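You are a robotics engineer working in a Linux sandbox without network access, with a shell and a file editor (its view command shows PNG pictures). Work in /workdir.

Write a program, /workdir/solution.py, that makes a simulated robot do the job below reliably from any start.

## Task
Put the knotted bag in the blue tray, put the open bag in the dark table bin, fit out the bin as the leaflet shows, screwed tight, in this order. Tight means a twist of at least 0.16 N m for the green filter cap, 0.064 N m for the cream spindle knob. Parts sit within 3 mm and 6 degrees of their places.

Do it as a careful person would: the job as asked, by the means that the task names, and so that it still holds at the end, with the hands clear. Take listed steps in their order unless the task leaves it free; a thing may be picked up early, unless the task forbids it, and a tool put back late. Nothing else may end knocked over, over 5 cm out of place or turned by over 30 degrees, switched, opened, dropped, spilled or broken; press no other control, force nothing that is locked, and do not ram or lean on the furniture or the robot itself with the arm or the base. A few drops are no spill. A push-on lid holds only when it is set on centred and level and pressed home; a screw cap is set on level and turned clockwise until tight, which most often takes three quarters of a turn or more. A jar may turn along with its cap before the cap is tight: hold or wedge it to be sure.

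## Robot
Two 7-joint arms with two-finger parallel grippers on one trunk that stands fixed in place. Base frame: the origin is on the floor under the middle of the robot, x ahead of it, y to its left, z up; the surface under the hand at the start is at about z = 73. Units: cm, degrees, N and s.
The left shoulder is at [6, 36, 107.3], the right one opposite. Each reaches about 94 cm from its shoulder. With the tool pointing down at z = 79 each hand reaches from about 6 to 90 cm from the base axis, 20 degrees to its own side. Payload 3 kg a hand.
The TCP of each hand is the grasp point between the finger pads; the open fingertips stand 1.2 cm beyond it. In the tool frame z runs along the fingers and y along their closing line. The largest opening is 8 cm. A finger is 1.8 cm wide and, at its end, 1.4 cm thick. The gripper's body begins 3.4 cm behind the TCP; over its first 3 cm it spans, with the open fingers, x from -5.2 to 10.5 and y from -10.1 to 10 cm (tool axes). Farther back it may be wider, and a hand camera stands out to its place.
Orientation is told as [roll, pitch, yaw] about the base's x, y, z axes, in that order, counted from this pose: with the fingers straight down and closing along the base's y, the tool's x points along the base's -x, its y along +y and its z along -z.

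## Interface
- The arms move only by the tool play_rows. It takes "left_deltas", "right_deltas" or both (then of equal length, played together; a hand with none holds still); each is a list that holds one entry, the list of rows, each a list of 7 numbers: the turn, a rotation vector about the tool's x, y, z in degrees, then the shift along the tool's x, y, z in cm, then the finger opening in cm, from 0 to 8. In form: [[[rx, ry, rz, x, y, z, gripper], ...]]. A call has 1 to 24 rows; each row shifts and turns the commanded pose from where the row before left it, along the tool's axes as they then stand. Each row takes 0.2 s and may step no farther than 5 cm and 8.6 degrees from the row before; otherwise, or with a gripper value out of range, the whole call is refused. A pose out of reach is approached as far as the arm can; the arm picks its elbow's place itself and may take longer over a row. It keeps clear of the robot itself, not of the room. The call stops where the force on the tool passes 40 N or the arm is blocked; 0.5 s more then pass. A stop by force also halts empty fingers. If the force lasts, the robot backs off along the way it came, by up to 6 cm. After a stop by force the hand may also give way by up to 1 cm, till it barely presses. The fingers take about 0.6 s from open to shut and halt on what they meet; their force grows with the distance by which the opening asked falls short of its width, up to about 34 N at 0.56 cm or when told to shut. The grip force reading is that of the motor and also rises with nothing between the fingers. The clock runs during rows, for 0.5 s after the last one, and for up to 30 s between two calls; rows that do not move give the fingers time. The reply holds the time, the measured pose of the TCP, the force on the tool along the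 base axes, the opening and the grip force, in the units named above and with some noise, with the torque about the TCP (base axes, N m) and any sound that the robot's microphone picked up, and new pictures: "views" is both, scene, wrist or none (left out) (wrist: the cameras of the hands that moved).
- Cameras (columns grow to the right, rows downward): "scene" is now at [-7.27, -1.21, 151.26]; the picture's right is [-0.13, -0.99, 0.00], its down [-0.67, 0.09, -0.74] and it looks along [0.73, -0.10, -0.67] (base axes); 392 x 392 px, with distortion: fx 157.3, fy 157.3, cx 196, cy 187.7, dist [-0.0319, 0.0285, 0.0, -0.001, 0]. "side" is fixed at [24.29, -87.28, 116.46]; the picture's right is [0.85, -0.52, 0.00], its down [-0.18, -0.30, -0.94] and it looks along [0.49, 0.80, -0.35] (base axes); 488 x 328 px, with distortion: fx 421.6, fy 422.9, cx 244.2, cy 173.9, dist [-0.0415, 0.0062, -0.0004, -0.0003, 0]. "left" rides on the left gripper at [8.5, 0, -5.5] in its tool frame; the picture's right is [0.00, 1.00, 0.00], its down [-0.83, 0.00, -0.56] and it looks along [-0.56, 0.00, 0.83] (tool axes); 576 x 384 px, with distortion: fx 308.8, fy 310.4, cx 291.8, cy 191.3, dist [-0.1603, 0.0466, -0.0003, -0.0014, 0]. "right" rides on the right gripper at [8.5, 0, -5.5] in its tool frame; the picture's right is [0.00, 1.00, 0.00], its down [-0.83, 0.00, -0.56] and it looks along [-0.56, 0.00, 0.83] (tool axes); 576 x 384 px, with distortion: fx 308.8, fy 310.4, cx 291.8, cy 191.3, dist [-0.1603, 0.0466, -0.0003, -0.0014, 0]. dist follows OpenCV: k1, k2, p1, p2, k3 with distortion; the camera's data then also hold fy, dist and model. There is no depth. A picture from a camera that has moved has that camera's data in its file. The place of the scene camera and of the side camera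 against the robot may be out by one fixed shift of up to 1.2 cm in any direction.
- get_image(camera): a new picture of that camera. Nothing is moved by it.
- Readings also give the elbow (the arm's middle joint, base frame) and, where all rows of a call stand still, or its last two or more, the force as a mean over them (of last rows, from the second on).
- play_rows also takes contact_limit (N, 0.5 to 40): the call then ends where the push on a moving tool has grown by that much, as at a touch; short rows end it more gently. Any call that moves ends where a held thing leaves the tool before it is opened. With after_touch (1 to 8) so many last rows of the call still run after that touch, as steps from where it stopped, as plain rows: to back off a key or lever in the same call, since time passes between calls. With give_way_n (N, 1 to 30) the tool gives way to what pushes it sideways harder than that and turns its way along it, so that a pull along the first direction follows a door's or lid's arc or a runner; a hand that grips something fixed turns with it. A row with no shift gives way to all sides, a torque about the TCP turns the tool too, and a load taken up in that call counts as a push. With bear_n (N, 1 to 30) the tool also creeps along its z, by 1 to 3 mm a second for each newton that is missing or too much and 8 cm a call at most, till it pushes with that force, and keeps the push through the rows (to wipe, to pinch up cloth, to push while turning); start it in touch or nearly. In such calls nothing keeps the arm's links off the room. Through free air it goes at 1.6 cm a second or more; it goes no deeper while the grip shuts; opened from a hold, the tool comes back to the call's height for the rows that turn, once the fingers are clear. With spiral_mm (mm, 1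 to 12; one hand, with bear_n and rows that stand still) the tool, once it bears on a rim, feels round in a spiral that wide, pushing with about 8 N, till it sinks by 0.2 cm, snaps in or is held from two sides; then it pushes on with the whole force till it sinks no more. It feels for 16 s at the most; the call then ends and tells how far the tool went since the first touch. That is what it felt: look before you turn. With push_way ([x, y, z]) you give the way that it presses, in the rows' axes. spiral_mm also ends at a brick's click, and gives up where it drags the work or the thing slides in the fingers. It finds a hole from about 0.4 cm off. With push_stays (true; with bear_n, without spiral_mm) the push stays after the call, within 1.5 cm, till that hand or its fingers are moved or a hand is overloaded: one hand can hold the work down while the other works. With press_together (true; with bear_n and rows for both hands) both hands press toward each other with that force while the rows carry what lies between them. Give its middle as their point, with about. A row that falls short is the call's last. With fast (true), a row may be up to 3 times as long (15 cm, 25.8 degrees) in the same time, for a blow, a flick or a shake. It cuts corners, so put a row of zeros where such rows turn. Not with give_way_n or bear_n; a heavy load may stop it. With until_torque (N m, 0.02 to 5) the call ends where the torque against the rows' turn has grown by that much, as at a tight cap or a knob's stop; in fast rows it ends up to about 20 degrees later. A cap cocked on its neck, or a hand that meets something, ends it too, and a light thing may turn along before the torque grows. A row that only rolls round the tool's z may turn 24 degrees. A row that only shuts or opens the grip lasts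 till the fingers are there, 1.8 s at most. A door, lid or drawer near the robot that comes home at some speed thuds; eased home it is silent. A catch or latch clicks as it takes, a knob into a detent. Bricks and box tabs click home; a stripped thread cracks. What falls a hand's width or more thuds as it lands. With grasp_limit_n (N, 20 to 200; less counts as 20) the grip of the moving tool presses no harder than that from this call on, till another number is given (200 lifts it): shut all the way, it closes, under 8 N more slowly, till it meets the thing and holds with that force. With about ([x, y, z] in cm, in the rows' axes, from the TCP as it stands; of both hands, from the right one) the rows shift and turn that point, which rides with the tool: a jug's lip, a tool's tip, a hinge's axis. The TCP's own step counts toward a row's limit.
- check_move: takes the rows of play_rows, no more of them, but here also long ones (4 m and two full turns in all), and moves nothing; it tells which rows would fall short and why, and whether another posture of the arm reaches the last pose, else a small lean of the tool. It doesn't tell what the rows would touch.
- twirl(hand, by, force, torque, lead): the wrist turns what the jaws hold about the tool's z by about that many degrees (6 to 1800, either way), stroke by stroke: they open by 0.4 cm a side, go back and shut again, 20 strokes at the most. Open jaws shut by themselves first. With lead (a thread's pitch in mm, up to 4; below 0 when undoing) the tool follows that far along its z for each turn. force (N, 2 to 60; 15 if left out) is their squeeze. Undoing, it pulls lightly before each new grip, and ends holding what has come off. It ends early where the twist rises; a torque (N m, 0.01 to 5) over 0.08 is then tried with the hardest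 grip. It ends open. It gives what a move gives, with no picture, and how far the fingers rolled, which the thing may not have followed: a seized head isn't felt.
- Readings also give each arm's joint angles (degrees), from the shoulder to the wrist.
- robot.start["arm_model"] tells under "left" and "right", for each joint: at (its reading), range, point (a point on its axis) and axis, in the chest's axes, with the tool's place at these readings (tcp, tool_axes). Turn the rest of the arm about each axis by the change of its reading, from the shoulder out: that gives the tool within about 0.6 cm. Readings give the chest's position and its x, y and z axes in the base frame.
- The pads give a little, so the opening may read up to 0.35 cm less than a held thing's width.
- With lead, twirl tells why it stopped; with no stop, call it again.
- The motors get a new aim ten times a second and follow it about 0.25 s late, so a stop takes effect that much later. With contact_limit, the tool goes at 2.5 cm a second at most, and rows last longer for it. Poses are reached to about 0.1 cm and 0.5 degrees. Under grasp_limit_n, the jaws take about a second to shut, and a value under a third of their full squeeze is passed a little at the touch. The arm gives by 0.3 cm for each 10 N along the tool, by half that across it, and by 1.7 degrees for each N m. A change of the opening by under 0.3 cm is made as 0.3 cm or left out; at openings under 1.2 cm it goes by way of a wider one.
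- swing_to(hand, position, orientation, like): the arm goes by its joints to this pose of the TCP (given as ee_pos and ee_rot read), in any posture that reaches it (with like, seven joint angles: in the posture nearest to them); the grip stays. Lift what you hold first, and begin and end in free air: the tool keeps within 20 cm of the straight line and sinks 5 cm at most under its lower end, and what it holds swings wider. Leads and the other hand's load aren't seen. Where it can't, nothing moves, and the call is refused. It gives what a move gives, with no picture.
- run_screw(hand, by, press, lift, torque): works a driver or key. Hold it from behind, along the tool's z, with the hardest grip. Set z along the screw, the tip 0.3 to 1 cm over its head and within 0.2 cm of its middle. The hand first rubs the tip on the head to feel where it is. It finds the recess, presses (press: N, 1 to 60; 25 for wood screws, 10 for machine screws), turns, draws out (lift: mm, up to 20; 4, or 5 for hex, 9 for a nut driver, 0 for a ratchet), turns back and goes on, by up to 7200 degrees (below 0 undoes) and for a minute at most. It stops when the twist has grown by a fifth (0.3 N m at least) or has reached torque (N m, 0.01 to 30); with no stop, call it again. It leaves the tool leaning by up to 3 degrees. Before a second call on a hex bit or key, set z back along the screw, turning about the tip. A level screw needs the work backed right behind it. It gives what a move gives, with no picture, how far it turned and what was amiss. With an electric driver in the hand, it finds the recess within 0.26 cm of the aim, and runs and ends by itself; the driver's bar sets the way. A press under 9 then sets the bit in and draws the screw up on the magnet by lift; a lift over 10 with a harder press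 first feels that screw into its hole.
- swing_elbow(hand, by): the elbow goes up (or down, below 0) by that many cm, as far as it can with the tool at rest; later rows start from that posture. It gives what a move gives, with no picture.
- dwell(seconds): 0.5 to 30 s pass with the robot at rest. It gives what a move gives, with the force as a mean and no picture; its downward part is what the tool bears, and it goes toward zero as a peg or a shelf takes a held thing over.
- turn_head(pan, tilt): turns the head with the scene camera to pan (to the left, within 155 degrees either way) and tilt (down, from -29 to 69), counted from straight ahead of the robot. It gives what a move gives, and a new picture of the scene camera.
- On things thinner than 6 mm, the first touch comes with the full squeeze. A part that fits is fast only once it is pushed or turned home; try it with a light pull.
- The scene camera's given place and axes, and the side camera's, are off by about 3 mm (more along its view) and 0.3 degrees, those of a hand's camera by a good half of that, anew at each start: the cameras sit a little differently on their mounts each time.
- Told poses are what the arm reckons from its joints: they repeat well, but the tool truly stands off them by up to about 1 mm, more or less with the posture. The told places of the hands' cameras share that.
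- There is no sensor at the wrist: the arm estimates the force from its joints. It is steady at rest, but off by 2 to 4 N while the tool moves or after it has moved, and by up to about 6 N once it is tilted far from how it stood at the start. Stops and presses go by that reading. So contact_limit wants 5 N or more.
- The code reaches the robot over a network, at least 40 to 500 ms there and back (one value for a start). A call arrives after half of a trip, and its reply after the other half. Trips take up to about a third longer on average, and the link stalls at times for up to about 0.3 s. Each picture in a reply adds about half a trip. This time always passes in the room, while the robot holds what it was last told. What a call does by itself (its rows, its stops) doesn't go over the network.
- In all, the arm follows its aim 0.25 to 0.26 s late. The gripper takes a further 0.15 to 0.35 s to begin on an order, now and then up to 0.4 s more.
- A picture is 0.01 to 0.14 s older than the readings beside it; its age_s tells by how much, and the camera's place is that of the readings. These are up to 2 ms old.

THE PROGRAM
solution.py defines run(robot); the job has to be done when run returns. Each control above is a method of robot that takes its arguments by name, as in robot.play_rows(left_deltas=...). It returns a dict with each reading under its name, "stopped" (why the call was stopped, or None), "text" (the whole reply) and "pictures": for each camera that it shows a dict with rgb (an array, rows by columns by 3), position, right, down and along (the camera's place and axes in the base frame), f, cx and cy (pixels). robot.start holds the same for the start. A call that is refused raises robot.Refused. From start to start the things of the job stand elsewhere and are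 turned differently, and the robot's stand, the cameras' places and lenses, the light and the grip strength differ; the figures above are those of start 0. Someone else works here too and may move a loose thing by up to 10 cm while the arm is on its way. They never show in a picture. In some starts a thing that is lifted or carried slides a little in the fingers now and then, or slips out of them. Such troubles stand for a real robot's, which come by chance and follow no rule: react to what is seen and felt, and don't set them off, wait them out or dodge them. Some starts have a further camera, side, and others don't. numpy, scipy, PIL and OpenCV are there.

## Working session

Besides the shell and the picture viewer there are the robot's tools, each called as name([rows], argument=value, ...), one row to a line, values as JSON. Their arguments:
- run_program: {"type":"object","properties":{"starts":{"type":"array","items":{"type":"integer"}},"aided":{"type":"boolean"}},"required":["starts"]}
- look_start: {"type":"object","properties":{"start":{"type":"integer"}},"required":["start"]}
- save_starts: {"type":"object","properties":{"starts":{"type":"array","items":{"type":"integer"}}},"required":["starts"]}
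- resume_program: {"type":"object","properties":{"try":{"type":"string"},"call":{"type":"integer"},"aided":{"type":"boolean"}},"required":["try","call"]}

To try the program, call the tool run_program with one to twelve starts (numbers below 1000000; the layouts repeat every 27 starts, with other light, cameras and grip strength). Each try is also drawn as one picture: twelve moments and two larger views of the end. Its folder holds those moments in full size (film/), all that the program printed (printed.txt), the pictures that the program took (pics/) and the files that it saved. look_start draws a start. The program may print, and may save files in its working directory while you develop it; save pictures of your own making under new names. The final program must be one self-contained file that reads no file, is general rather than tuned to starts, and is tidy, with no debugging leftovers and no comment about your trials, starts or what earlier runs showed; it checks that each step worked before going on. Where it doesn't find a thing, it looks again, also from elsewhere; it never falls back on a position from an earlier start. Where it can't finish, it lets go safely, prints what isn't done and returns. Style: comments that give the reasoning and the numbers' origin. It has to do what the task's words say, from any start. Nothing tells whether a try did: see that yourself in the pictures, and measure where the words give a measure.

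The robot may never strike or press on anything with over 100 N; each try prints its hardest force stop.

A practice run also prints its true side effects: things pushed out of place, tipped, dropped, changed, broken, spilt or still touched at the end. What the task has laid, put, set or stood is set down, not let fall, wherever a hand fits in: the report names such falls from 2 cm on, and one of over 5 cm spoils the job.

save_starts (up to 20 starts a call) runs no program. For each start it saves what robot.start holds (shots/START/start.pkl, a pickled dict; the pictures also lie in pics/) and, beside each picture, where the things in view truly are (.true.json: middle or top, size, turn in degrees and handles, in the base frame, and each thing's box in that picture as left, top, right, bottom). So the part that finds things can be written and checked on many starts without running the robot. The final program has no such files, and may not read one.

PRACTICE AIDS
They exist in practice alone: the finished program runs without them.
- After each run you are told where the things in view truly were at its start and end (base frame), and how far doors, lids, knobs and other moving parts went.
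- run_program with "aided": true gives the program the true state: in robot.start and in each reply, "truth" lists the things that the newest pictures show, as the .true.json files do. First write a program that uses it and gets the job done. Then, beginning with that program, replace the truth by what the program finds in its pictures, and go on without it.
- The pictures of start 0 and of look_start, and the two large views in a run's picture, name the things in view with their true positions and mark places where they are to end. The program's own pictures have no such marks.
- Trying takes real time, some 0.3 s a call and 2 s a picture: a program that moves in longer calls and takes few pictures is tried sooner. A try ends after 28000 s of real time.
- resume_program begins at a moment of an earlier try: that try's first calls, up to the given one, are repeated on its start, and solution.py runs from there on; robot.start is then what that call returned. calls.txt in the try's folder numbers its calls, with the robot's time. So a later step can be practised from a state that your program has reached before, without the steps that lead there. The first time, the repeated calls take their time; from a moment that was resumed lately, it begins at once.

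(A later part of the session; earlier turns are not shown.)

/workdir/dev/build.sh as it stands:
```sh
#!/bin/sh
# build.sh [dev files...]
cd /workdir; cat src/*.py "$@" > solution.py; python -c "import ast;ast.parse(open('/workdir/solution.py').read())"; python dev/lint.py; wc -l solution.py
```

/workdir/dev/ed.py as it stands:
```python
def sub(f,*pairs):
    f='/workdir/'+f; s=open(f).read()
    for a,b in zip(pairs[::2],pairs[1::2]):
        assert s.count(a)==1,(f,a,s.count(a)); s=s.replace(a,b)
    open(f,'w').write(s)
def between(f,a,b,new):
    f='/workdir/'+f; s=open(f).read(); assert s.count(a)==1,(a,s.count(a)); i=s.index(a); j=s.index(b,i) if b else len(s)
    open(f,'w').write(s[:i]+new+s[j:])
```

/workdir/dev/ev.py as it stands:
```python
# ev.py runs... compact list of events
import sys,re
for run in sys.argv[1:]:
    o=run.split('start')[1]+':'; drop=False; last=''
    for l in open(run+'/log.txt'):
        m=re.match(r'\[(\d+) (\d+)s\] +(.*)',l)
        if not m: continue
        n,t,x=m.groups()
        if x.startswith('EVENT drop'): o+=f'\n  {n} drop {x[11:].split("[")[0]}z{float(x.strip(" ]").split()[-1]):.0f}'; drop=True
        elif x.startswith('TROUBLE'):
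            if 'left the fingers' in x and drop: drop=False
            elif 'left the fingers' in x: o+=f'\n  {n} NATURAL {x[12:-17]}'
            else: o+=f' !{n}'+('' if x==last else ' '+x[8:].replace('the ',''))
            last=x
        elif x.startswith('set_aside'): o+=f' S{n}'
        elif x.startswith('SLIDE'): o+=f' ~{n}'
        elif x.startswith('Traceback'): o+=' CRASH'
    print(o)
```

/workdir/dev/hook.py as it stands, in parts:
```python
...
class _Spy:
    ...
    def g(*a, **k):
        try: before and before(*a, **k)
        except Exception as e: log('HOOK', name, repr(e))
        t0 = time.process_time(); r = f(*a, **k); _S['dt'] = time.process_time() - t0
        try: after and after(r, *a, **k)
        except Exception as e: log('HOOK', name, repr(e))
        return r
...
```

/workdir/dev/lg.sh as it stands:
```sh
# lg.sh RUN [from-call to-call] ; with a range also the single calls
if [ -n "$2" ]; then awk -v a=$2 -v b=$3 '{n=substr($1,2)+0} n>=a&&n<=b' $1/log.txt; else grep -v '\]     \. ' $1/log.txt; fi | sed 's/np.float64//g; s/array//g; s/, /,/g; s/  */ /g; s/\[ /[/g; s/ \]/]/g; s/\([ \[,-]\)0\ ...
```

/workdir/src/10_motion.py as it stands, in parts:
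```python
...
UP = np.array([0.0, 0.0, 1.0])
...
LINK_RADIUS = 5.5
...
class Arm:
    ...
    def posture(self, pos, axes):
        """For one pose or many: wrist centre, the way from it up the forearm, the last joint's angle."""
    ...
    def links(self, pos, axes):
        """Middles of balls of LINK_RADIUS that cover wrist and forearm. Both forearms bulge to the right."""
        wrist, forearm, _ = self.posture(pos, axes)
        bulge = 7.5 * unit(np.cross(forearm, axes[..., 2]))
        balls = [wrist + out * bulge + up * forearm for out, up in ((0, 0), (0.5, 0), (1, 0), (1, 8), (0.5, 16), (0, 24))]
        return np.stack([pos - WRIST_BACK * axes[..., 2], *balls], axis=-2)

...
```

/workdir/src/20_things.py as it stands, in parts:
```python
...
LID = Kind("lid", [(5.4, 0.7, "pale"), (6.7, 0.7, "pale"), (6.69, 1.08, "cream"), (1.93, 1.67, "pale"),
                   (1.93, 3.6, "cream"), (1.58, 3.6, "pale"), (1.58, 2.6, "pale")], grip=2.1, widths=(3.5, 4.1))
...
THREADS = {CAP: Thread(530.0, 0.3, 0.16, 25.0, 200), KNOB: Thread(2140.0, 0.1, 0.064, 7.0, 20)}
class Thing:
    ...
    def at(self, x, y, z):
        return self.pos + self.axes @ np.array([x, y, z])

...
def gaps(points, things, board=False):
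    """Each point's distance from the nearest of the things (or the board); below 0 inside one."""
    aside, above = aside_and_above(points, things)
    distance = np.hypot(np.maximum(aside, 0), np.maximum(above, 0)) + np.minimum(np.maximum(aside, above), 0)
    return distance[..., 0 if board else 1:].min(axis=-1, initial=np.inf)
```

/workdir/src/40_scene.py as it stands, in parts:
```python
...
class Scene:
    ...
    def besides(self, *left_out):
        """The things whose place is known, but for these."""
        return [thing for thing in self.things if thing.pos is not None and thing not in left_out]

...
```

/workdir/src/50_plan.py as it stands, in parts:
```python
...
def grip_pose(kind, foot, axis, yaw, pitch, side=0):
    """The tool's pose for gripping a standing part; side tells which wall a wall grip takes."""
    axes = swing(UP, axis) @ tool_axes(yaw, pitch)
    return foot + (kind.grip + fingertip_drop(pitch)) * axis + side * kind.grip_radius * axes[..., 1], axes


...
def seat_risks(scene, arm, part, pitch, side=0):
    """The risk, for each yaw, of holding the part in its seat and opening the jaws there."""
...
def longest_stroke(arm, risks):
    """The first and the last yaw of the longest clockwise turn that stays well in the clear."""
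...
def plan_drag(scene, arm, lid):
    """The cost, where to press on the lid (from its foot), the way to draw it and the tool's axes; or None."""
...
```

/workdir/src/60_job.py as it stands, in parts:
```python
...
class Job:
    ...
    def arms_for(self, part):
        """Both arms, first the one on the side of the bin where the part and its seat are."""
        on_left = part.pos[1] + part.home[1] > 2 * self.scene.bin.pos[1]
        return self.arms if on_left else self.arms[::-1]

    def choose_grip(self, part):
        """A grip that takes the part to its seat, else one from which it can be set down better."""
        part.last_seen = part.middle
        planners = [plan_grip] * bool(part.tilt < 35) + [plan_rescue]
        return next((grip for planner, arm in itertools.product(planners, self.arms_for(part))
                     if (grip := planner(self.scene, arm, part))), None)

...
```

```bash
cd /workdir/dev && cat > /tmp/e.py <<'EOF'
exec(open('/workdir/dev/ed.py').read())
between('dev/t6.py',"            for _ in range(5):","        p.pos,p.axes,p.rests_on=p.home",'''            for _ in range(5):
              if p.kind is LID and (g is None or g.cost>.8):
                d=plan_drag(sc,j.arms_for(p)[0],p)
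                if d: p.pos=p.pos+d[2]; out+='D'; g=j.choose_grip(p)
            if not g: out+=p.name+' NONE!!! '; continue
            a=g.arm; P=[(p.at(*g.pos),p.axes@g.axes)]+([grip_pose(p.kind,p.home,UP,g.yaw,g.pitch)] if g.yaw is not None else [])
            dot=min(a.posture(*q)[1]@q[1][:,2] for q in P); gap=min(gaps(a.links(*q),sc.besides(),True).min() for q in P)-LINK_RADIUS
            if g.cost>(1.2 if p.kind in THREADS else .5) or dot<-.8 or gap<3.5: out+=f'{p.name[-4:]} {a.side[0]}{g.cost:.1f} p{g.pitch} d{-dot:.2f} g{gap:.1f}'+(f' s{np.ptp(longest_stroke(a,seat_risks(sc,a,p,g.pitch))):.0f}' if p.kind in THREADS else '')+' | '
''')
EOF
python /tmp/e.py; python t6.py 'range(27)' > /tmp/t6_new.txt; cat /tmp/t6_new.txt
```

```text
0:  bag l0.7 p0 d0.80 g10.9 | ring l0.0 p0 d0.64 g3.2 | lid l0.5 p-35 d0.83 g3.2 | lter r0.1 p5 d0.86 g10.1 |  cap r0.4 p-10 d0.83 g10.6 s140 | roll r0.7 p-25 d0.85 g9.4 | knob r1.1 p25 d0.72 g1.8 s70 | knob r1.7 p-25 d0.60 g8.7 s50 | rush r0.1 p-5 d0.85 g10.9 | 12s
1:  bag l0.7 p0 d0.78 g10.9 | ring l0.0 p0 d0.63 g2.7 |  cap r0.5 p-10 d0.84 g10.6 s135 | roll r0.3 p-35 d0.81 g11.5 | roll r0.8 p-25 d0.91 g10.5 | 11s
2:  bag l0.7 p0 d0.78 g10.9 | ring l0.1 p0 d0.60 g3.1 |  cap r0.5 p-10 d0.82 g6.5 s135 | roll r0.4 p-35 d0.87 g6.0 | roll r0.7 p-25 d0.87 g10.5 | knob r1.2 p30 d0.81 g11.4 s45 | rush r0.1 p0 d0.84 g9.8 | 12s
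3:  bag l0.7 p0 d0.78 g10.9 | ring l0.1 p0 d0.62 g3.0 | lter r0.2 p15 d0.81 g9.7 | roll r0.5 p-35 d0.89 g5.4 | roll r0.8 p-25 d0.87 g9.3 | rush r0.1 p0 d0.86 g9.8 | 13s
4:  bag l0.7 p0 d0.77 g10.6 | ring l0.0 p0 d0.63 g2.8 |  cap r0.4 p-5 d0.86 g11.8 s140 | roll r0.7 p-25 d0.87 g10.5 | rush r0.1 p0 d0.83 g9.8 | 12s
5:  bag l0.7 p0 d0.79 g10.9 | ring l0.5 p5 d0.50 g1.5 | Dlter r0.3 p30 d0.82 g11.9 | roll r0.7 p-35 d0.86 g8.1 | roll r0.8 p-25 d0.82 g10.5 | knob r2.3 p-30 d0.80 g8.3 s20 | knob r1.3 p30 d0.47 g9.2 s40 | 12s
6:  bag l0.7 p0 d0.77 g10.6 | ring l0.0 p0 d0.61 g3.0 |  cap r0.5 p-5 d0.89 g9.0 s140 | roll r0.8 p-25 d0.87 g9.3 | rush r0.1 p-5 d0.85 g10.9 | 14s
7:  bag l0.7 p0 d0.78 g10.9 | ring l0.0 p0 d0.63 g2.6 |  cap r0.5 p-10 d0.83 g9.7 s135 | roll r1.4 p-25 d0.87 g9.3 | rush r0.1 p0 d0.84 g9.8 | 12s
8:  bag l0.7 p0 d0.77 g10.6 | ring l0.0 p0 d0.63 g2.6 | lter r0.2 p-15 d0.80 g8.6 | roll r0.4 p-35 d0.86 g9.4 | roll r0.7 p-25 d0.87 g9.4 | rush r0.1 p0 d0.87 g9.8 | 13s
9:  bag l0.7 p0 d0.77 g11.1 | ring l0.2 p10 d0.53 g2.4 | Dlid l0.6 p-35 d0.86 g2.0 |  cap r0.4 p-5 d0.83 g10.8 s135 | roll r0.4 p-35 d0.82 g8.1 | roll r0.8 p-25 d0.82 g10.5 | knob r1.5 p-30 d0.72 g8.2 s35 | rush r0.1 p0 d0.81 g9.8 | 14s
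10:  bag l0.7 p0 d0.77 g10.6 | ring l0.0 p0 d0.63 g2.8 | lter r0.1 p10 d0.83 g14.3 |  cap r0.7 p0 d0.91 g11.1 s140 | roll r1.1 p-25 d0.87 g9.3 | knob r1.5 p25 d0.41 g5.5 s50 | rush r0.1 p0 d0.87 g9.8 | 13s
11:  bag l0.7 p0 d0.77 g11.3 | ring l0.5 p5 d0.50 g1.2 | DDlid l0.6 p-35 d0.85 g1.6 | lter r0.3 p20 d0.60 g3.1 | roll r0.5 p-30 d0.86 g11.3 | knob r1.7 p30 d0.88 g10.5 s30 | 16s
12:  bag l0.7 p0 d0.77 g10.6 | ring l0.0 p0 d0.61 g3.0 | lter r0.1 p-5 d0.84 g10.0 |  cap r0.5 p-5 d0.87 g10.6 s140 | roll r0.7 p-25 d0.87 g10.5 | knob r1.0 p30 d0.83 g13.0 s55 | rush r0.1 p0 d0.87 g9.8 | 12s
13:  bag l0.7 p0 d0.77 g10.6 | ring l0.0 p0 d0.62 g2.9 | lter r0.1 p10 d0.81 g10.8 |  cap r0.4 p-5 d0.87 g8.4 s140 | roll r0.3 p-35 d0.82 g8.0 | roll r0.7 p-25 d0.87 g10.5 | knob r1.3 p25 d0.33 g6.5 s50 | rush r0.1 p0 d0.87 g9.8 | 12s
14:  bag l0.7 p0 d0.77 g10.6 | ring l0.0 p0 d0.62 g2.7 |  cap r0.5 p5 d0.87 g10.2 s140 | roll r1.0 p-25 d0.87 g9.2 | knob r1.0 p-25 d0.80 g8.3 s55 | knob r1.1 p-25 d0.83 g5.1 s50 | rush r0.1 p0 d0.87 g9.8 | 12s
15:  bag l0.7 p0 d0.77 g10.6 | ring l0.0 p0 d0.61 g2.8 | lter r0.2 p5 d0.82 g6.2 |  cap r0.5 p5 d0.86 g11.7 s140 | roll r0.7 p-25 d0.87 g9.4 | knob r1.3 p30 d0.87 g3.7 s55 | knob r1.4 p-25 d0.69 g5.5 s50 | 12s
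16:  bag l0.7 p0 d0.77 g10.6 | ring l0.0 p0 d0.62 g3.1 | roll r1.0 p-25 d0.87 g9.2 | knob r1.3 p25 d0.82 g4.7 s50 | rush r0.1 p0 d0.87 g9.8 | 13s
17:  bag l0.7 p0 d0.80 g10.9 | lid l0.5 p-35 d0.83 g3.2 | lter r0.1 p5 d0.86 g9.6 |  cap r0.6 p0 d0.86 g11.7 s140 | roll r0.7 p-25 d0.85 g9.4 | rush r0.1 p-5 d0.85 g10.9 | 12s
18:  bag l0.7 p0 d0.77 g10.6 | ring l0.0 p0 d0.62 g2.8 | lter r0.1 p10 d0.84 g9.1 |  cap r0.5 p-5 d0.87 g11.7 s140 | roll r0.7 p-25 d0.87 g9.3 | knob r1.0 p-25 d0.85 g8.8 s55 | rush r0.1 p0 d0.82 g9.8 | 13s
19:  bag l0.7 p0 d0.77 g10.6 | ring l0.0 p0 d0.61 g3.0 | lter r0.1 p10 d0.80 g8.5 |  cap r0.4 p-10 d0.86 g10.8 s140 | roll r1.2 p-25 d0.89 g10.5 | rush r0.1 p-5 d0.85 g10.9 | 12s
20:  bag l0.7 p0 d0.77 g10.6 | ring l0.0 p0 d0.62 g2.7 | lter r0.2 p20 d0.81 g13.0 |  cap r0.5 p5 d0.87 g11.7 s140 | roll r0.7 p-25 d0.87 g10.5 | knob r1.6 p-30 d0.72 g4.1 s55 | rush r0.1 p0 d0.87 g9.8 | 14s
21:  bag l0.7 p0 d0.77 g10.6 | ring l0.0 p0 d0.62 g3.0 |  cap r0.5 p-5 d0.87 g11.7 s140 | roll r0.7 p-25 d0.87 g10.5 | rush r0.1 p0 d0.84 g9.8 | 12s
22:  bag l0.7 p0 d0.77 g10.6 | ring l0.0 p0 d0.62 g2.8 | lter r0.3 p-10 d0.84 g9.8 |  cap r0.5 p-10 d0.85 g10.7 s140 | roll r0.8 p-25 d0.87 g9.2 | rush r0.1 p0 d0.87 g9.8 | 13s
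23:  bag l0.7 p0 d0.79 g12.3 | ring l0.0 p0 d0.63 g3.0 | lid l0.3 p-35 d0.83 g4.3 | lter r0.1 p5 d0.86 g12.4 |  cap r0.5 p5 d0.87 g10.6 s140 | roll r0.7 p-25 d0.87 g10.5 | rush r0.1 p0 d0.86 g9.8 | 13s
24:  bag l0.7 p0 d0.77 g10.6 | ring l0.0 p0 d0.63 g2.7 | lter r0.1 p10 d0.81 g12.2 |  cap r0.6 p0 d0.83 g9.9 s140 | roll r0.8 p-25 d0.87 g9.2 | knob r1.1 p30 d0.85 g9.3 s55 | rush r0.1 p-5 d0.86 g10.9 | 13s
25:  bag l0.7 p0 d0.80 g10.9 | ring l0.1 p0 d0.60 g2.3 | lid l0.5 p-35 d0.83 g3.2 | lter r0.1 p10 d0.82 g13.4 |  cap r0.5 p5 d0.86 g10.4 s140 | roll r0.8 p-25 d0.85 g9.2 | knob r0.9 p25 d0.86 g5.0 s70 | rush r0.1 p0 d0.86 g9.8 | 12s
26:  bag l0.7 p0 d0.79 g10.9 | ring l0.5 p10 d0.48 g2.0 | D cap r1.0 p-20 d0.89 g8.7 s70 | roll r0.7 p-40 d0.85 g7.8 | roll r0.5 p-30 d0.80 g11.3 | knob r2.3 p-30 d0.81 g11.7 s20 | rush r0.1 p0 d0.81 g9.8 | 12s
```

```bash
cd /workdir; sh dev/build.sh dev/hook.py
```

```text
1708 solution.py
```

run_program(starts=[140,161,144,146,135,152,160,145,148,156,157,138], aided=true)

```text
start 140: the program ran to its end; ended at 1434 s after 818 calls; force stops 0; side effects: none; picture: runs/024_start140/film.png
truly, at the start (base frame, cm): knotted bag middle [78.1, 8.5, 83.8], turned -90.0 degrees; carry tray top [70.6, 37.2, 74.3], turned -90.0 degrees; open bag middle [70.6, 23.0, 78.6]; green rim ring middle [89.5, 40.6, 75.0], turned -149.0 degrees; cream bin lid middle [90.1, 21.3, 75.7], turned -90.0 degrees; charcoal filter middle [63.7, -3.7, 75.0], turned -22.0 degrees; small bag roll middle [80.6, -15.0, 77.0], turned -90.0 degrees; small bag roll middle [80.6, -23.0, 77.0], turned -90.0 degrees; round wooden brush middle [74.2, -34.4, 77.7], turned -71.0 degrees; small scent bottle middle [79.2, -28.4, 78.8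], turned -108.0 degrees; green filter cap middle [67.6, -23.0, 75.2], turned -90.0 degrees; cream spindle knob middle [70.1, -14.6, 74.8], turned -11.0 degrees; cream spindle knob middle [73.6, -23.0, 74.8], turned -90.0 degrees; blue tray middle [70.6, 37.2, 75.6], turned -90.0 degrees; dark table bin middle [78.1, 3.0, 81.2], turned -90.0 degrees; beige work board middle [79.1, 3.5, 73.4], turned -90.0 degrees
truly, at the end (base frame, cm): knotted bag middle [70.7, 37.1, 82.6], turned -90.0 degrees; carry tray top [70.7, 37.2, 74.3], turned -90.0 degrees; open bag middle [78.7, 6.8, 80.2]; dark table bin top [78.2, 7.6, 75.5], turned -93.0 degrees; green rim ring middle [78.1, 7.7, 88.8], turned 173.0 degrees; cream bin lid middle [78.1, 7.7, 91.0], turned -173.0 degrees; charcoal filter middle [78.1, 7.7, 92.9], turned -62.0 degrees; small bag roll middle [80.9, -2.8, 78.6], turned -85.0 degrees; small bag roll middle [74.4, -2.3, 78.6], turned 37.0 degrees; round wooden brush middle [74.1, -7.7, 79.3], turned -71.0 degrees; small scent bottle middle [80.7, -8.1, 80.4], turned -109.0 degrees; green filter cap middle [78.1, 7.7, 93.1], turned -123.0 degrees; cream spindle knob middle [74.4, -2.4, 82.8], turned -3.0 degrees; cream spindle knob middle [81.0, -2.8, 82.8], turned -3.0 degrees; blue tray middle [70.7, 37.2, 75.6], turned -90.0 degrees
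All parts are in place.

start 161: the program ran to its end; ended at 1476 s after 793 calls; force stops 0; side effects: none; picture: runs/024_start161/film.png
truly, at the start (base frame, cm): knotted bag middle [78.1, 8.5, 83.8], turned -90.0 degrees; carry tray top [70.6, 37.2, 74.3], turned -90.0 degrees; open bag middle [70.6, 23.0, 78.6]; green rim ring middle [88.8, 44.3, 75.0], turned -171.0 degrees; cream bin lid middle [90.1, 21.3, 75.7], turned -90.0 degrees; charcoal filter middle [67.6, -15.0, 75.0], turned -90.0 degrees; small bag roll middle [80.6, -15.0, 77.0], turned -90.0 degrees; small bag roll middle [80.6, -23.0, 77.0], turned -90.0 degrees; round wooden brush middle [69.6, -31.0, 77.7], turned -90.0 degrees; small scent bottle middle [79.6, -31.0, 78.8], turned -90.0 degrees; green filter cap middle [67.6, -23.0, 75.2], turned -90.0 degrees; cream spindle knob middle [64.0, -8.2, 74.8], turned -7.0 degrees; cream spindle knob middle [73.8, -17.6, 74.8], turned 16.0 degrees; blue tray middle [70.6, 37.2, 75.6], turned -90.0 degrees
truly, at the end (base frame, cm): knotted bag middle [70.6, 37.1, 82.6], turned -90.0 degrees; carry tray top [70.7, 37.2, 74.3], turned -90.0 degrees; open bag middle [78.7, 7.0, 80.3]; dark table bin top [78.3, 7.9, 75.5], turned -92.0 degrees; green rim ring middle [78.2, 7.9, 88.8], turned 171.0 degrees; cream bin lid middle [78.1, 7.8, 91.0], turned -179.0 degrees; charcoal filter middle [78.1, 7.9, 92.9], turned 112.0 degrees; small bag roll middle [81.1, -2.5, 78.6], turned -69.0 degrees; small bag roll middle [74.6, -2.2, 78.6], turned 33.0 degrees; round wooden brush middle [74.4, -7.4, 79.3], turned -75.0 degrees; small scent bottle middle [80.9, -7.7, 80.4], turned -90.0 degrees; green filter cap middle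 [78.1, 7.8, 93.1], turned 8.0 degrees; cream spindle knob middle [81.2, -2.4, 82.8], turned -19.0 degrees; cream spindle knob middle [74.6, -2.2, 82.8], turned 30.0 degrees; blue tray middle [70.7, 37.2, 75.6], turned -90.0 degrees
All parts are in place.

start 144: the program ran to its end; ended at 1588 s after 675 calls; force stops 0; side effects: none; picture: runs/024_start144/film.png
truly, at the start (base frame, cm): knotted bag middle [78.1, -1.5, 83.8], turned -90.0 degrees; carry tray top [70.6, 27.2, 74.3], turned -90.0 degrees; open bag middle [70.6, 13.0, 78.6]; green rim ring middle [87.3, 35.7, 74.8], turned 100.0 degrees; cream bin lid middle [90.1, 11.3, 75.7], turned -90.0 degrees; charcoal filter middle [66.8, -19.0, 75.0], turned -13.0 degrees; small bag roll middle [80.6, -25.0, 77.0], turned -90.0 degrees; small bag roll middle [80.6, -33.0, 77.0], turned -90.0 degrees; round wooden brush middle [69.0, -45.2, 77.7], turned -53.0 degrees; small scent bottle middle [79.4, -37.9, 78.8], turned -92.0 degrees; green filter cap middle [67.6, -33.0, 75.2], turned -90.0 degrees; cream spindle knob middle [68.5, -24.3, 74.8], turned -60.0 degrees; cream spindle knob middle [73.6, -33.0, 74.8], turned -90.0 degrees; dark table bin middle [78.1, -7.0, 81.2], turned -90.0 degrees; blue tray middle [70.6, 27.2, 75.6], turned -90.0 degrees; beige work board middle [79.1, -6.5, 73.4], turned -90.0 degrees
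truly, at the end (base frame, cm): knotted bag middle [69.4, 28.3, 82.6], turned -125.0 degrees; carry tray top [70.7, 27.2, 74.3], turned -90.0 degrees; open bag middle [79.4, -3.2, 80.2]; green rim ring middle [78.4, -3.2, 88.8], turned 58.0 degrees; cream bin lid middle [78.3, -3.2, 91.0], turned 108.0 degrees; charcoal filter middle [78.3, -3.2, 93.0], turned -24.0 degrees; small bag roll middle [74.8, -13.3, 78.6], turned -67.0 degrees; small bag roll middle [81.4, -13.6, 78.6], turned 70.0 degrees; round wooden brush middle [74.7, -18.6, 79.3], turned -53.0 degrees; small scent bottle middle [81.3, -18.8, 80.4], turned -92.0 degrees; green filter cap middle [78.3, -3.2, 93.1], turned -76.0 degrees; cream spindle knob middle [74.9, -13.3, 82.9], turned -36.0 degrees; cream spindle knob middle [81.5, -13.5, 82.8], turned 104.0 degrees; blue tray middle [70.7, 27.2, 75.6], turned -90.0 degrees
Trouble with the spindle knob: the jaws closed to 1.4 cm on the spindle knob.
All parts are in place.

start 146: the program ran to its end; ended at 1310 s after 692 calls; force stops 0; side effects: none; picture: runs/024_start146/film.png
truly, at the start (base frame, cm): knotted bag middle [78.1, -1.5, 83.8], turned -90.0 degrees; carry tray top [70.6, 27.2, 74.3], turned -90.0 degrees; open bag middle [70.6, 13.0, 78.6]; green rim ring middle [88.6, 26.7, 75.0], turned -90.0 degrees; cream bin lid middle [90.1, 11.3, 75.7], turned -90.0 degrees; charcoal filter middle [66.9, -18.4, 75.0], turned 59.0 degrees; small bag roll middle [67.5, -24.8, 77.0], turned -76.0 degrees; small bag roll middle [80.6, -33.0, 77.0], turned -90.0 degrees; round wooden brush middle [86.6, -44.9, 77.7], turned 92.0 degrees; small scent bottle middle [79.6, -41.0, 78.8], turned -90.0 degrees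; green filter cap middle [67.6, -33.0, 75.2], turned -90.0 degrees; cream spindle knob middle [64.0, -9.3, 74.8], turned 27.0 degrees; cream spindle knob middle [70.9, -46.5, 74.8], turned -122.0 degrees; blue tray middle [70.6, 27.2, 75.6], turned -90.0 degrees; dark table bin middle [78.1, -7.0, 81.2], turned -90.0 degrees; beige work board middle [79.1, -6.5, 73.4], turned -90.0 degrees
truly, at the end (base frame, cm): knotted bag middle [71.0, 28.8, 82.6], turned -100.0 degrees; carry tray top [70.7, 27.2, 74.3], turned -90.0 degrees; open bag middle [79.5, -2.6, 80.2]; green rim ring middle [78.4, -2.5, 88.8], turned -102.0 degrees; cream bin lid middle [78.3, -2.5, 91.0], turned -171.0 degrees; charcoal filter middle [78.4, -2.5, 93.1], turned 113.0 degrees; small bag roll middle [74.8, -12.6, 78.6], turned -77.0 degrees; small bag roll middle [81.4, -12.9, 78.6], turned 43.0 degrees; round wooden brush middle [74.6, -17.9, 79.3], turned 167.0 degrees; small scent bottle middle [81.1, -18.2, 80.4], turned -90.0 degrees; green filter cap middle [78.3, -2.5, 93.1], turned -1.0 degrees; cream spindle knob middle [81.4, -12.9, 82.8], turned 157.0 degrees; cream spindle knob middle [74.8, -12.6, 82.8], turned -108.0 degrees; blue tray middle [70.7, 27.2, 75.6], turned -90.0 degrees
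All parts are in place.

start 135: the program ran to its end; ended at 1358 s after 595 calls; force stops 0; side effects: none; picture: runs/024_start135/film.png
truly, at the start (base frame, cm): knotted bag middle [73.1, -6.5, 83.8], turned -90.0 degrees; carry tray top [65.6, 22.2, 74.3], turned -90.0 degrees; open bag middle [65.6, 8.0, 78.6]; green rim ring middle [81.9, 28.6, 75.0], turned -84.0 degrees; cream bin lid middle [85.1, 6.3, 75.7], turned -90.0 degrees; charcoal filter middle [60.9, -24.8, 75.0], turned 73.0 degrees; small bag roll middle [75.6, -30.0, 77.0], turned -90.0 degrees; small bag roll middle [75.6, -38.0, 77.0], turned -90.0 degrees; round wooden brush middle [62.9, -50.0, 77.7], turned 50.0 degrees; small scent bottle middle [74.6, -46.0, 78.8], turned -90.0 degrees; green filter cap middle [62.6, -38.0, 75.2], turned -90.0 degrees; cream spindle knob middle [85.0, -24.3, 74.8], turned 111.0 degrees; cream spindle knob middle [81.7, -49.4, 74.8], turned -124.0 degrees; blue tray middle [65.6, 22.2, 75.6], turned -90.0 degrees; dark table bin middle [73.1, -12.0, 81.2], turned -90.0 degrees; beige work board middle [74.1, -11.5, 73.4], turned -90.0 degrees
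truly, at the end (base frame, cm): knotted bag middle [65.8, 22.3, 82.6], turned -96.0 degrees; carry tray top [65.7, 22.3, 74.3], turned -90.0 degrees; open bag middle [74.4, -6.1, 80.2]; green rim ring middle [73.6, -6.1, 88.8], turned -96.0 degrees; cream bin lid middle [73.6, -6.1, 91.0], turned -147.0 degrees; charcoal filter middle [73.5, -6.1, 92.9], turned 35.0 degrees; small bag roll middle [70.0, -16.2, 78.6], turned -112.0 degrees; small bag roll middle [76.5, -16.5, 78.6], turned -92.0 degrees; round wooden brush middle [69.9, -21.5, 79.3], turned 50.0 degrees; small scent bottle middle [76.4, -21.8, 80.4], turned -90.0 degrees; green filter cap middle [73.6, -6.1, 93.1], turned 68.0 degrees; cream spindle knob middle [76.6, -16.5, 82.8], turned -62.0 degrees; cream spindle knob middle [70.0, -16.3, 82.8], turned -99.0 degrees; blue tray middle [65.7, 22.3, 75.6], turned -90.0 degrees
Trouble with the spindle knob: the right hand does not get to its place.
Trouble with the spindle knob: the right hand met something on its way down.
All parts are in place.

start 152: the program ran to its end; ended at 1152 s after 554 calls; force stops 0; side effects: none; picture: runs/024_start152/film.png
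truly, at the start (base frame, cm): knotted bag middle [73.1, -6.5, 83.8], turned -90.0 degrees; carry tray top [65.6, 22.2, 74.3], turned -90.0 degrees; open bag middle [65.6, 8.0, 78.6]; green rim ring middle [82.4, 31.4, 74.7], turned 83.0 degrees; cream bin lid middle [85.1, 6.3, 75.7], turned -90.0 degrees; charcoal filter middle [60.6, -24.3, 75.0], turned 109.0 degrees; small bag roll middle [75.6, -30.0, 77.0], turned -90.0 degrees; small bag roll middle [75.6, -38.0, 77.0], turned -90.0 degrees; round wooden brush middle [61.9, -49.9, 77.7], turned 1.0 degrees; small scent bottle middle [74.6, -46.0, 78.8], turned -90.0 degrees; green filter cap middle [68.6, -31.3, 75.2], turned 85.0 degrees; cream spindle knob middle [58.3, -30.7, 74.8], turned 98.0 degrees; cream spindle knob middle [71.2, -51.6, 74.8], turned -13.0 degrees; blue tray middle [65.6, 22.2, 75.6], turned -90.0 degrees; dark table bin middle [73.1, -12.0, 81.2], turned -90.0 degrees
truly, at the end (base frame, cm): knotted bag middle [65.7, 22.2, 82.6], turned -96.0 degrees; carry tray top [65.7, 22.2, 74.3], turned -90.0 degrees; open bag middle [74.1, -6.6, 80.2]; green rim ring middle [73.2, -6.6, 88.8], turned 66.0 degrees; cream bin lid middle [73.2, -6.6, 91.0], turned -140.0 degrees; charcoal filter middle [73.3, -6.6, 93.1], turned 80.0 degrees; small bag roll middle [69.8, -16.7, 78.6], turned -114.0 degrees; small bag roll middle [76.4, -16.8, 78.6], turned -92.0 degrees; round wooden brush middle [69.7, -22.0, 79.3], turned -4.0 degrees; small scent bottle middle [76.2, -22.2, 80.4], turned -90.0 degrees; green filter cap middle [73.2, -6.6, 93.1], turned -155.0 degrees; cream spindle knob middle [69.8, -16.7, 82.8], turned 97.0 degrees; cream spindle knob middle [76.4, -16.9, 82.8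], turned 22.0 degrees; blue tray middle [65.7, 22.2, 75.6], turned -90.0 degrees
Trouble with the rim ring: the rim ring is no longer where it was.
All parts are in place.

start 160: the program ran to its end; ended at 1155 s after 625 calls; force stops 0; side effects: none; picture: runs/024_start160/film.png
truly, at the start (base frame, cm): knotted bag middle [73.1, -6.5, 83.8], turned -90.0 degrees; carry tray top [65.6, 22.2, 74.3], turned -90.0 degrees; open bag middle [65.6, 8.0, 78.6]; green rim ring middle [84.0, 24.0, 75.0], turned -97.0 degrees; cream bin lid middle [85.1, 6.3, 75.7], turned -90.0 degrees; charcoal filter middle [60.1, -31.2, 75.0], turned 76.0 degrees; small bag roll middle [75.6, -30.0, 77.0], turned -90.0 degrees; small bag roll middle [75.6, -38.0, 77.0], turned -90.0 degrees; round wooden brush middle [64.6, -46.0, 77.7], turned -90.0 degrees; small scent bottle middle [73.5, -43.7, 78.8], turned 135.0 degrees; green filter cap middle [62.6, -38.0, 75.2], turned -90.0 degrees; cream spindle knob middle [88.1, -24.4, 74.8], turned -164.0 degrees; cream spindle knob middle [68.6, -38.0, 74.8], turned -90.0 degrees; dark table bin middle [73.1, -12.0, 81.2], turned -90.0 degrees; beige work board middle [74.1, -11.5, 73.4], turned -90.0 degrees; blue tray middle [65.6, 22.2, 75.6], turned -90.0 degrees
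truly, at the end (base frame, cm): knotted bag middle [65.6, 22.3, 82.6], turned -96.0 degrees; carry tray top [65.7, 22.3, 74.3], turned -90.0 degrees; open bag middle [74.0, -6.3, 80.2]; green rim ring middle [73.2, -6.5, 88.8], turned -103.0 degrees; cream bin lid middle [73.2, -6.5, 91.0], turned -151.0 degrees; charcoal filter middle [73.1, -6.5, 92.9], turned 30.0 degrees; small bag roll middle [69.7, -16.6, 78.6], turned -112.0 degrees; small bag roll middle [76.3, -16.8, 78.6], turned -61.0 degrees; round wooden brush middle [69.7, -21.9, 79.3], turned -90.0 degrees; small scent bottle middle [76.1, -22.1, 80.4], turned 135.0 degrees; green filter cap middle [73.2, -6.5, 93.1], turned -139.0 degrees; cream spindle knob middle [69.7, -16.6, 82.8], turned -90.0 degrees; cream spindle knob middle [76.3, -16.8, 82.8], turned 144.0 degrees; blue tray middle [65.7, 22.3, 75.6], turned -90.0 degrees
All parts are in place.

start 145: the program ran to its end; ended at 1176 s after 605 calls; force stops 0; side effects: none; picture: runs/024_start145/film.png
truly, at the start (base frame, cm): knotted bag middle [73.1, 3.5, 83.8], turned -90.0 degrees; carry tray top [65.6, 32.2, 74.3], turned -90.0 degrees; open bag middle [65.6, 18.0, 78.6]; green rim ring middle [85.9, 38.4, 75.0], turned -63.0 degrees; cream bin lid middle [85.1, 16.3, 75.7], turned -90.0 degrees; charcoal filter middle [57.3, -21.0, 75.0], turned -24.0 degrees; small bag roll middle [75.6, -20.0, 77.0], turned -90.0 degrees; small bag roll middle [70.8, -30.6, 77.0], turned 167.0 degrees; round wooden brush middle [64.6, -36.0, 77.7], turned -90.0 degrees; small scent bottle middle [72.7, -36.4, 78.8], turned 22.0 degrees; green filter cap middle [62.6, -28.0, 75.2], turned -90.0 degrees;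 cream spindle knob middle [62.5, -14.8, 74.8], turned -156.0 degrees; cream spindle knob middle [70.9, -25.5, 74.8], turned 170.0 degrees; blue tray middle [65.6, 32.2, 75.6], turned -90.0 degrees; dark table bin middle [73.1, -2.0, 81.2], turned -90.0 degrees; beige work board middle [74.1, -1.5, 73.4], turned -90.0 degrees
truly, at the end (base frame, cm): knotted bag middle [65.7, 32.0, 82.6], turned -91.0 degrees; carry tray top [65.7, 32.2, 74.3], turned -90.0 degrees; open bag middle [72.5, 2.5, 80.2]; dark table bin top [73.4, 3.2, 75.5], turned -91.0 degrees; green rim ring middle [73.3, 3.2, 88.8], turned -76.0 degrees; cream bin lid middle [73.2, 3.2, 91.0], turned -149.0 degrees; charcoal filter middle [73.3, 3.2, 93.1], turned -133.0 degrees; small bag roll middle [69.9, -6.9, 78.6], turned -96.0 degrees; small bag roll middle [76.4, -7.2, 78.6], turned 180.0 degrees; round wooden brush middle [69.8, -12.2, 79.3], turned -65.0 degrees; small scent bottle middle [76.2, -12.4, 80.4], turned 22.0 degrees; green filter cap middle [73.2, 3.2, 93.1], turned -129.0 degrees; cream spindle knob middle [76.4, -7.1, 82.8], turned 138.0 degrees; cream spindle knob middle [69.8, -6.9, 82.8], turned 54.0 degrees; blue tray middle [65.7, 32.2, 75.6], turned -90.0 degrees
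All parts are in place.

start 148: the program ran to its end; ended at 1131 s after 593 calls; force stops 0; side effects: none; picture: runs/024_start148/film.png
truly, at the start (base frame, cm): knotted bag middle [73.1, 3.5, 83.8], turned -90.0 degrees; carry tray top [65.6, 32.2, 74.3], turned -90.0 degrees; open bag middle [65.6, 18.0, 78.6]; green rim ring middle [85.3, 37.3, 75.0], turned 56.0 degrees; cream bin lid middle [85.1, 16.3, 75.7], turned -90.0 degrees; charcoal filter middle [60.0, -18.8, 75.0], turned 95.0 degrees; small bag roll middle [58.7, -8.8, 77.0], turned -77.0 degrees; small bag roll middle [75.6, -28.0, 77.0], turned -90.0 degrees; round wooden brush middle [64.6, -36.0, 77.7], turned -90.0 degrees; small scent bottle middle [70.6, -28.5, 78.8], turned -72.0 degrees; green filter cap middle [62.6, -28.0, 75.2], turned -90.0 degrees; cream spindle knob middle [68.6, -20.0, 74.8], turned -90.0 degrees; cream spindle knob middle [72.1, -41.5, 74.8], turned 29.0 degrees; blue tray middle [65.6, 32.2, 75.6], turned -90.0 degrees; dark table bin middle [73.1, -2.0, 81.2], turned -90.0 degrees; beige work board middle [74.1, -1.5, 73.4], turned -90.0 degrees
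truly, at the end (base frame, cm): knotted bag middle [65.7, 32.2, 82.6], turned -89.0 degrees; carry tray top [65.7, 32.2, 74.3], turned -90.0 degrees; open bag middle [72.7, 2.5, 80.2]; dark table bin top [73.4, 3.4, 75.5], turned -91.0 degrees; green rim ring middle [73.4, 3.4, 88.8], turned 55.0 degrees; cream bin lid middle [73.3, 3.5, 91.0], turned -147.0 degrees; charcoal filter middle [73.2, 3.5, 92.9], turned -3.0 degrees; small bag roll middle [76.5, -6.9, 78.6], turned -73.0 degrees; small bag roll middle [70.0, -6.7, 78.6], turned -166.0 degrees; round wooden brush middle [69.8, -12.0, 79.3], turned -90.0 degrees; small scent bottle middle [76.4, -12.2, 80.4], turned -72.0 degrees; green filter cap middle [73.3, 3.5, 93.1], turned 23.0 degrees; cream spindle knob middle [69.9, -6.7, 82.8], turned 160.0 degrees; cream spindle knob middle [76.5, -6.9, 82.8], turned 19.0 degrees; blue tray middle [65.7, 32.2, 75.6], turned -90.0 degrees
All parts are in place.

start 156: the program ran to its end; ended at 1551 s after 680 calls; force stops 0; side effects: none; picture: runs/024_start156/film.png
truly, at the start (base frame, cm): knotted bag middle [73.1, 3.5, 83.8], turned -90.0 degrees; carry tray top [65.6, 32.2, 74.3], turned -90.0 degrees; open bag middle [65.6, 18.0, 78.6]; green rim ring middle [85.7, 38.4, 75.0], turned 82.0 degrees; cream bin lid middle [85.1, 16.3, 75.7], turned -90.0 degrees; charcoal filter middle [85.1, -16.0, 75.0], turned -105.0 degrees; small bag roll middle [56.1, -17.0, 77.0], turned 31.0 degrees; small bag roll middle [75.6, -28.0, 77.0], turned -90.0 degrees; round wooden brush middle [67.2, -39.5, 77.7], turned -88.0 degrees; small scent bottle middle [74.6, -36.0, 78.8], turned -90.0 degrees; green filter cap middle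 [62.6, -28.0, 75.2], turned -90.0 degrees; cream spindle knob middle [61.3, -22.5, 74.8], turned 165.0 degrees; cream spindle knob middle [74.9, -41.4, 74.8], turned -165.0 degrees; blue tray middle [65.6, 32.2, 75.6], turned -90.0 degrees; dark table bin middle [73.1, -2.0, 81.2], turned -90.0 degrees; beige work board middle [74.1, -1.5, 73.4], turned -90.0 degrees
truly, at the end (base frame, cm): knotted bag middle [65.7, 32.2, 82.6], turned -90.0 degrees; carry tray top [65.7, 32.2, 74.3], turned -90.0 degrees; open bag middle [72.8, 2.6, 80.2]; dark table bin top [73.4, 3.4, 75.5], turned -91.0 degrees; green rim ring middle [73.4, 3.5, 88.8], turned 39.0 degrees; cream bin lid middle [73.3, 3.5, 91.0], turned -150.0 degrees; charcoal filter middle [73.3, 3.5, 92.9], turned -154.0 degrees; small bag roll middle [76.5, -7.0, 78.6], turned 28.0 degrees; small bag roll middle [70.0, -6.8, 78.6], turned -127.0 degrees; round wooden brush middle [74.6, -55.3, 49.3], turned 52.0 degrees; small scent bottle middle [74.7, -36.0, 78.8], turned -90.0 degrees; green filter cap middle [73.3, 3.5, 93.1], turned 25.0 degrees; cream spindle knob middle [69.9, -6.8, 82.8], turned 165.0 degrees; cream spindle knob middle [76.5, -6.9, 82.8], turned -135.0 degrees; blue tray middle [65.7, 32.2, 75.6], turned -90.0 degrees
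Trouble with the brush: the brush left the fingers.
Trouble with the brush: the brush is not to be seen.
Trouble with the brush: the brush is not to be seen.
Trouble with the brush: the brush is not to be seen.
Trouble with the brush: the brush is not to be seen.
Not done: brush, scent bottle

start 157: the program ran to its end; ended at 1208 s after 593 calls; force stops 0; side effects: none; picture: runs/024_start157/film.png
truly, at the start (base frame, cm): knotted bag middle [73.1, 3.5, 83.8], turned -90.0 degrees; carry tray top [65.6, 32.2, 74.3], turned -90.0 degrees; open bag middle [65.6, 18.0, 78.6]; green rim ring middle [83.1, 34.7, 75.0], turned 124.0 degrees; cream bin lid middle [85.1, 16.3, 75.7], turned -90.0 degrees; charcoal filter middle [57.2, -41.3, 75.0], turned 27.0 degrees; small bag roll middle [65.2, -20.8, 77.0], turned 55.0 degrees; small bag roll middle [72.4, -29.8, 77.0], turned 139.0 degrees; round wooden brush middle [64.1, -40.4, 77.7], turned -166.0 degrees; small scent bottle middle [74.6, -36.0, 78.8], turned -90.0 degrees; green filter cap middle [62.6, -28.0, 75.2], turned -90.0 degrees; cream spindle knob middle [57.4, -18.6, 74.8], turned -20.0 degrees; cream spindle knob middle [75.6, -41.6, 74.8], turned 96.0 degrees; blue tray middle [65.6, 32.2, 75.6], turned -90.0 degrees; dark table bin middle [73.1, -2.0, 81.2], turned -90.0 degrees; beige work board middle [74.1, -1.5, 73.4], turned -90.0 degrees
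truly, at the end (base frame, cm): knotted bag middle [65.7, 32.3, 82.6], turned -90.0 degrees; carry tray top [65.7, 32.3, 74.3], turned -90.0 degrees; open bag middle [72.5, 2.8, 80.2]; dark table bin top [73.4, 3.5, 75.5], turned -91.0 degrees; green rim ring middle [73.4, 3.5, 88.8], turned 122.0 degrees; cream bin lid middle [73.5, 3.6, 91.0], turned -150.0 degrees; charcoal filter middle [73.4, 3.6, 92.9], turned -86.0 degrees; small bag roll middle [76.5, -6.8, 78.6], turned 54.0 degrees; small bag roll middle [69.9, -6.6, 78.6], turned 123.0 degrees; round wooden brush middle [69.8, -11.8, 79.3], turned -166.0 degrees; small scent bottle middle [76.3, -12.0, 80.4], turned -90.0 degrees; green filter cap middle [73.5, 3.6, 93.1], turned 25.0 degrees; cream spindle knob middle [76.5, -6.8, 82.8], turned -23.0 degrees; cream spindle knob middle [69.9, -6.7, 82.8], turned 99.0 degrees; blue tray middle [65.7, 32.3, 75.6], turned -90.0 degrees
Trouble with the bag roll: the bag roll is no longer where it was.
All parts are in place.

start 138: the program ran to its end; ended at 1180 s after 627 calls; force stops 0; side effects: none; picture: runs/024_start138/film.png
truly, at the start (base frame, cm): knotted bag middle [73.1, 8.5, 83.8], turned -90.0 degrees; carry tray top [65.6, 37.2, 74.3], turned -90.0 degrees; open bag middle [65.6, 23.0, 78.6]; green rim ring middle [85.0, 45.8, 74.8], turned -57.0 degrees; cream bin lid middle [85.1, 21.3, 75.7], turned -90.0 degrees; charcoal filter middle [57.2, -8.0, 75.0], turned -47.0 degrees; small bag roll middle [87.7, -10.3, 77.0], turned 6.0 degrees; small bag roll middle [74.3, -23.8, 77.0], turned -12.0 degrees; round wooden brush middle [64.6, -31.0, 77.7], turned -90.0 degrees; small scent bottle middle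 [74.6, -31.0, 78.8], turned -90.0 degrees; green filter cap middle [62.6, -23.0, 75.2], turned -90.0 degrees; cream spindle knob middle [57.2, -16.9, 74.8], turned 157.0 degrees; cream spindle knob middle [70.5, -16.5, 74.8], turned -69.0 degrees; blue tray middle [65.6, 37.2, 75.6], turned -90.0 degrees; dark table bin middle [73.1, 3.0, 81.2], turned -90.0 degrees; beige work board middle [74.1, 3.5, 73.4], turned -90.0 degrees
truly, at the end (base frame, cm): knotted bag middle [65.7, 36.9, 82.6], turned -90.0 degrees; carry tray top [65.7, 37.2, 74.3], turned -90.0 degrees; open bag middle [73.0, 7.6, 80.2]; green rim ring middle [73.5, 8.6, 88.8], turned -70.0 degrees; cream bin lid middle [73.4, 8.7, 91.0], turned -151.0 degrees; charcoal filter middle [73.4, 8.8, 92.9], turned -33.0 degrees; small bag roll middle [76.5, -1.9, 78.6], turned 49.0 degrees; small bag roll middle [69.9, -1.6, 78.6], turned -7.0 degrees; round wooden brush middle [69.7, -6.8, 79.3], turned -75.0 degrees; small scent bottle middle [76.3, -7.1, 80.4], turned -90.0 degrees; green filter cap middle [73.4, 8.7, 93.1], turned -30.0 degrees; cream spindle knob middle [76.4, -1.8, 82.8], turned 130.0 degrees; cream spindle knob middle [69.8, -1.6, 82.8], turned -87.0 degrees; blue tray middle [65.7, 37.2, 75.6], turned -90.0 degrees
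All parts are in place.
```

```bash
cd /workdir; python dev/ev.py runs/024_* | cut -c1-200; grep -h "torques" runs/024_start144/log.txt | sed 's/np.float64//g' | cut -c1-160
```

```text
135: !207 right hand does not get to its place !227 right hand met something on its way down
138:
140: S231
144: !375 jaws closed to 1.4 cm on spindle knob
145:
146:
148:
152: !48 rim ring is no longer where it was
156: ~545
  545 NATURAL brush !577 brush is not to be seen !611 !645 !679
157: ~55 !189 bag roll is no longer where it was
160:
161:
[160 411s]   torques filter cap 650.0 [(-0.01), (0.0), (0.14), (0.02), (0.12), (-0.05)]
[169 424s]   torques filter cap 650.0 [(0.42), (0.3), (0.01), (0.59), (0.51), (0.25)]
[469 1110s]   torques spindle knob 2145.0 [(-0.18), (-0.18), (0.09), (-0.16), (0.0), (-0.16)]
[477 1124s]   torques spindle knob 2145.0 [(-0.12), (-0.11), (0.05), (0.08), (0.26), (0.18)]
[623 1481s]   torques spindle knob 2145.0 [(-0.17), (-0.3), (-0.09), (-0.31), (-0.32), (0.01)]
[631 1493s]   torques spindle knob 2145.0 [(-0.05), (-0.11), (-0.23), (-0.2), (0.03), (-0.05)]
```

```bash
cd /workdir && n=$(grep "TROUBLE" runs/024_start156/log.txt | head -1 | sed 's/\[\([0-9]*\) .*/\1/'); W=200 sh dev/lg.sh runs/024_start156 $((n-8)) $((n+3)) | cut -c1-260
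```

```text
[537 1096s] . r 2 [69.87 -6.64 91.64] [.3 -24.9 80.] F [.7 1.4 -1.8] T [-.01,-.01,-.17] w 7.97
[538 1097s] . r 1 [69.87 -6.64 91.64] [.3 -24.9 80.] F [.8 1.4 -1.8] T [.0,-.01,-.17] w 7.97 views=wrist
[538 1097s] fit spindle knob 1 merit .78 edges .85 [69.84 -6.78 81.95] d [.02 -.1 .05] ERR [-.06 .02 .05] tilt 0
[538 1097s] STEP brush
[538 1097s] grip brush ('right',.07,5.7,([75., ., .]),0,75.0) 1.0s
[539 1101s] . r 10 [67.06 -39.44 88.32] [-.2 -.1 75.] F [.4 1.4 -.7] T [-.09,.19,-.01] w 7.97
[540 1102s] . r 1 [67.07 -39.43 88.27] [-.2 . 75.] F [.8 .9 .1] T [.01,.1,-.01] w 7.97 views=wrist
[540 1102s] fit brush 1 merit .49 edges .74 [67.25 -39.4 73.89] d [.14 .07 .01] ERR [-.05 .1 -.01] tilt 0
[541 1105s] . r 10 [67.3 -39.43 83.55] [-.3 . 75.] F [2. .5 -.7] T [.01,.3,-.03] w 5.66 contact=8.0
[542 1106s] . r 1 [67.28 -39.43 83.55] [-.2 . 75.] F [1.9 .5 -.7] T [.01,.29,-.02] w 5.66 views=wrist
[542 1106s] fit brush 1 merit .44 edges .71 [67.25 -39.46 73.89] d [. -.06 .01] ERR [-.05 .04 -.01] tilt 0
[542 1106s] fit brush 2 merit .43 edges .68 [67.26 -39.42 73.87] d [. .04 -.02] ERR [-.04 .08 -.03] tilt 0
[543 1108s] . r 7 [67.27 -39.38 80.2] [.3 .1 75.] F [.9 .7 -1.5] T [-.04,.08,.03] w 5.66 contact=8.0
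[544 1110s] . r 1 [67.26 -39.38 80.2] [.2 .1 75.] F [.8 .7 -1.4] T [-.03,.07,.03] w 2.83 grasp_l=200
[544 1110s] sight_seat
[545 1112s] SLIDE brush [11.59 -12.2 40.17] pitch .0 tilt 95 at [76. -53.8 49.4] Fz -2.3
[545 1112s] . r 21 [67.29 -39.38 92.01] [.2 . 75.1] F [1.2 .6 -2.3] T [.02,.09,-.09] w .0 heard: thud stopped in row 6 (right hand): the held thing left the tool; the commanded pose is now the measure
[545 1112s] TROUBLE the brush left the fingers
[545 1112s] recover brush
[545 1112s] leave 
[546 1113s] . r 1 [67.3 -39.35 92.02] [.2 . 75.1] F [.9 .3 -1.6] T [.0,-.06,-.05] w 1.01 grasp_l=200
[547 1115s] . r 7 [67.27 -39.42 102.02] [.2 . 75.1] F [1.6 .9 -1.4] T [-.14,.24,-.08] w 1.01
[547 1115s] survey
[548 1119s] . r 13 [68.82 -24.07 108.56] [.1 15. -.2] F [1.7 .7 -1.1] T [.07,.43,.09] w 7.99
```

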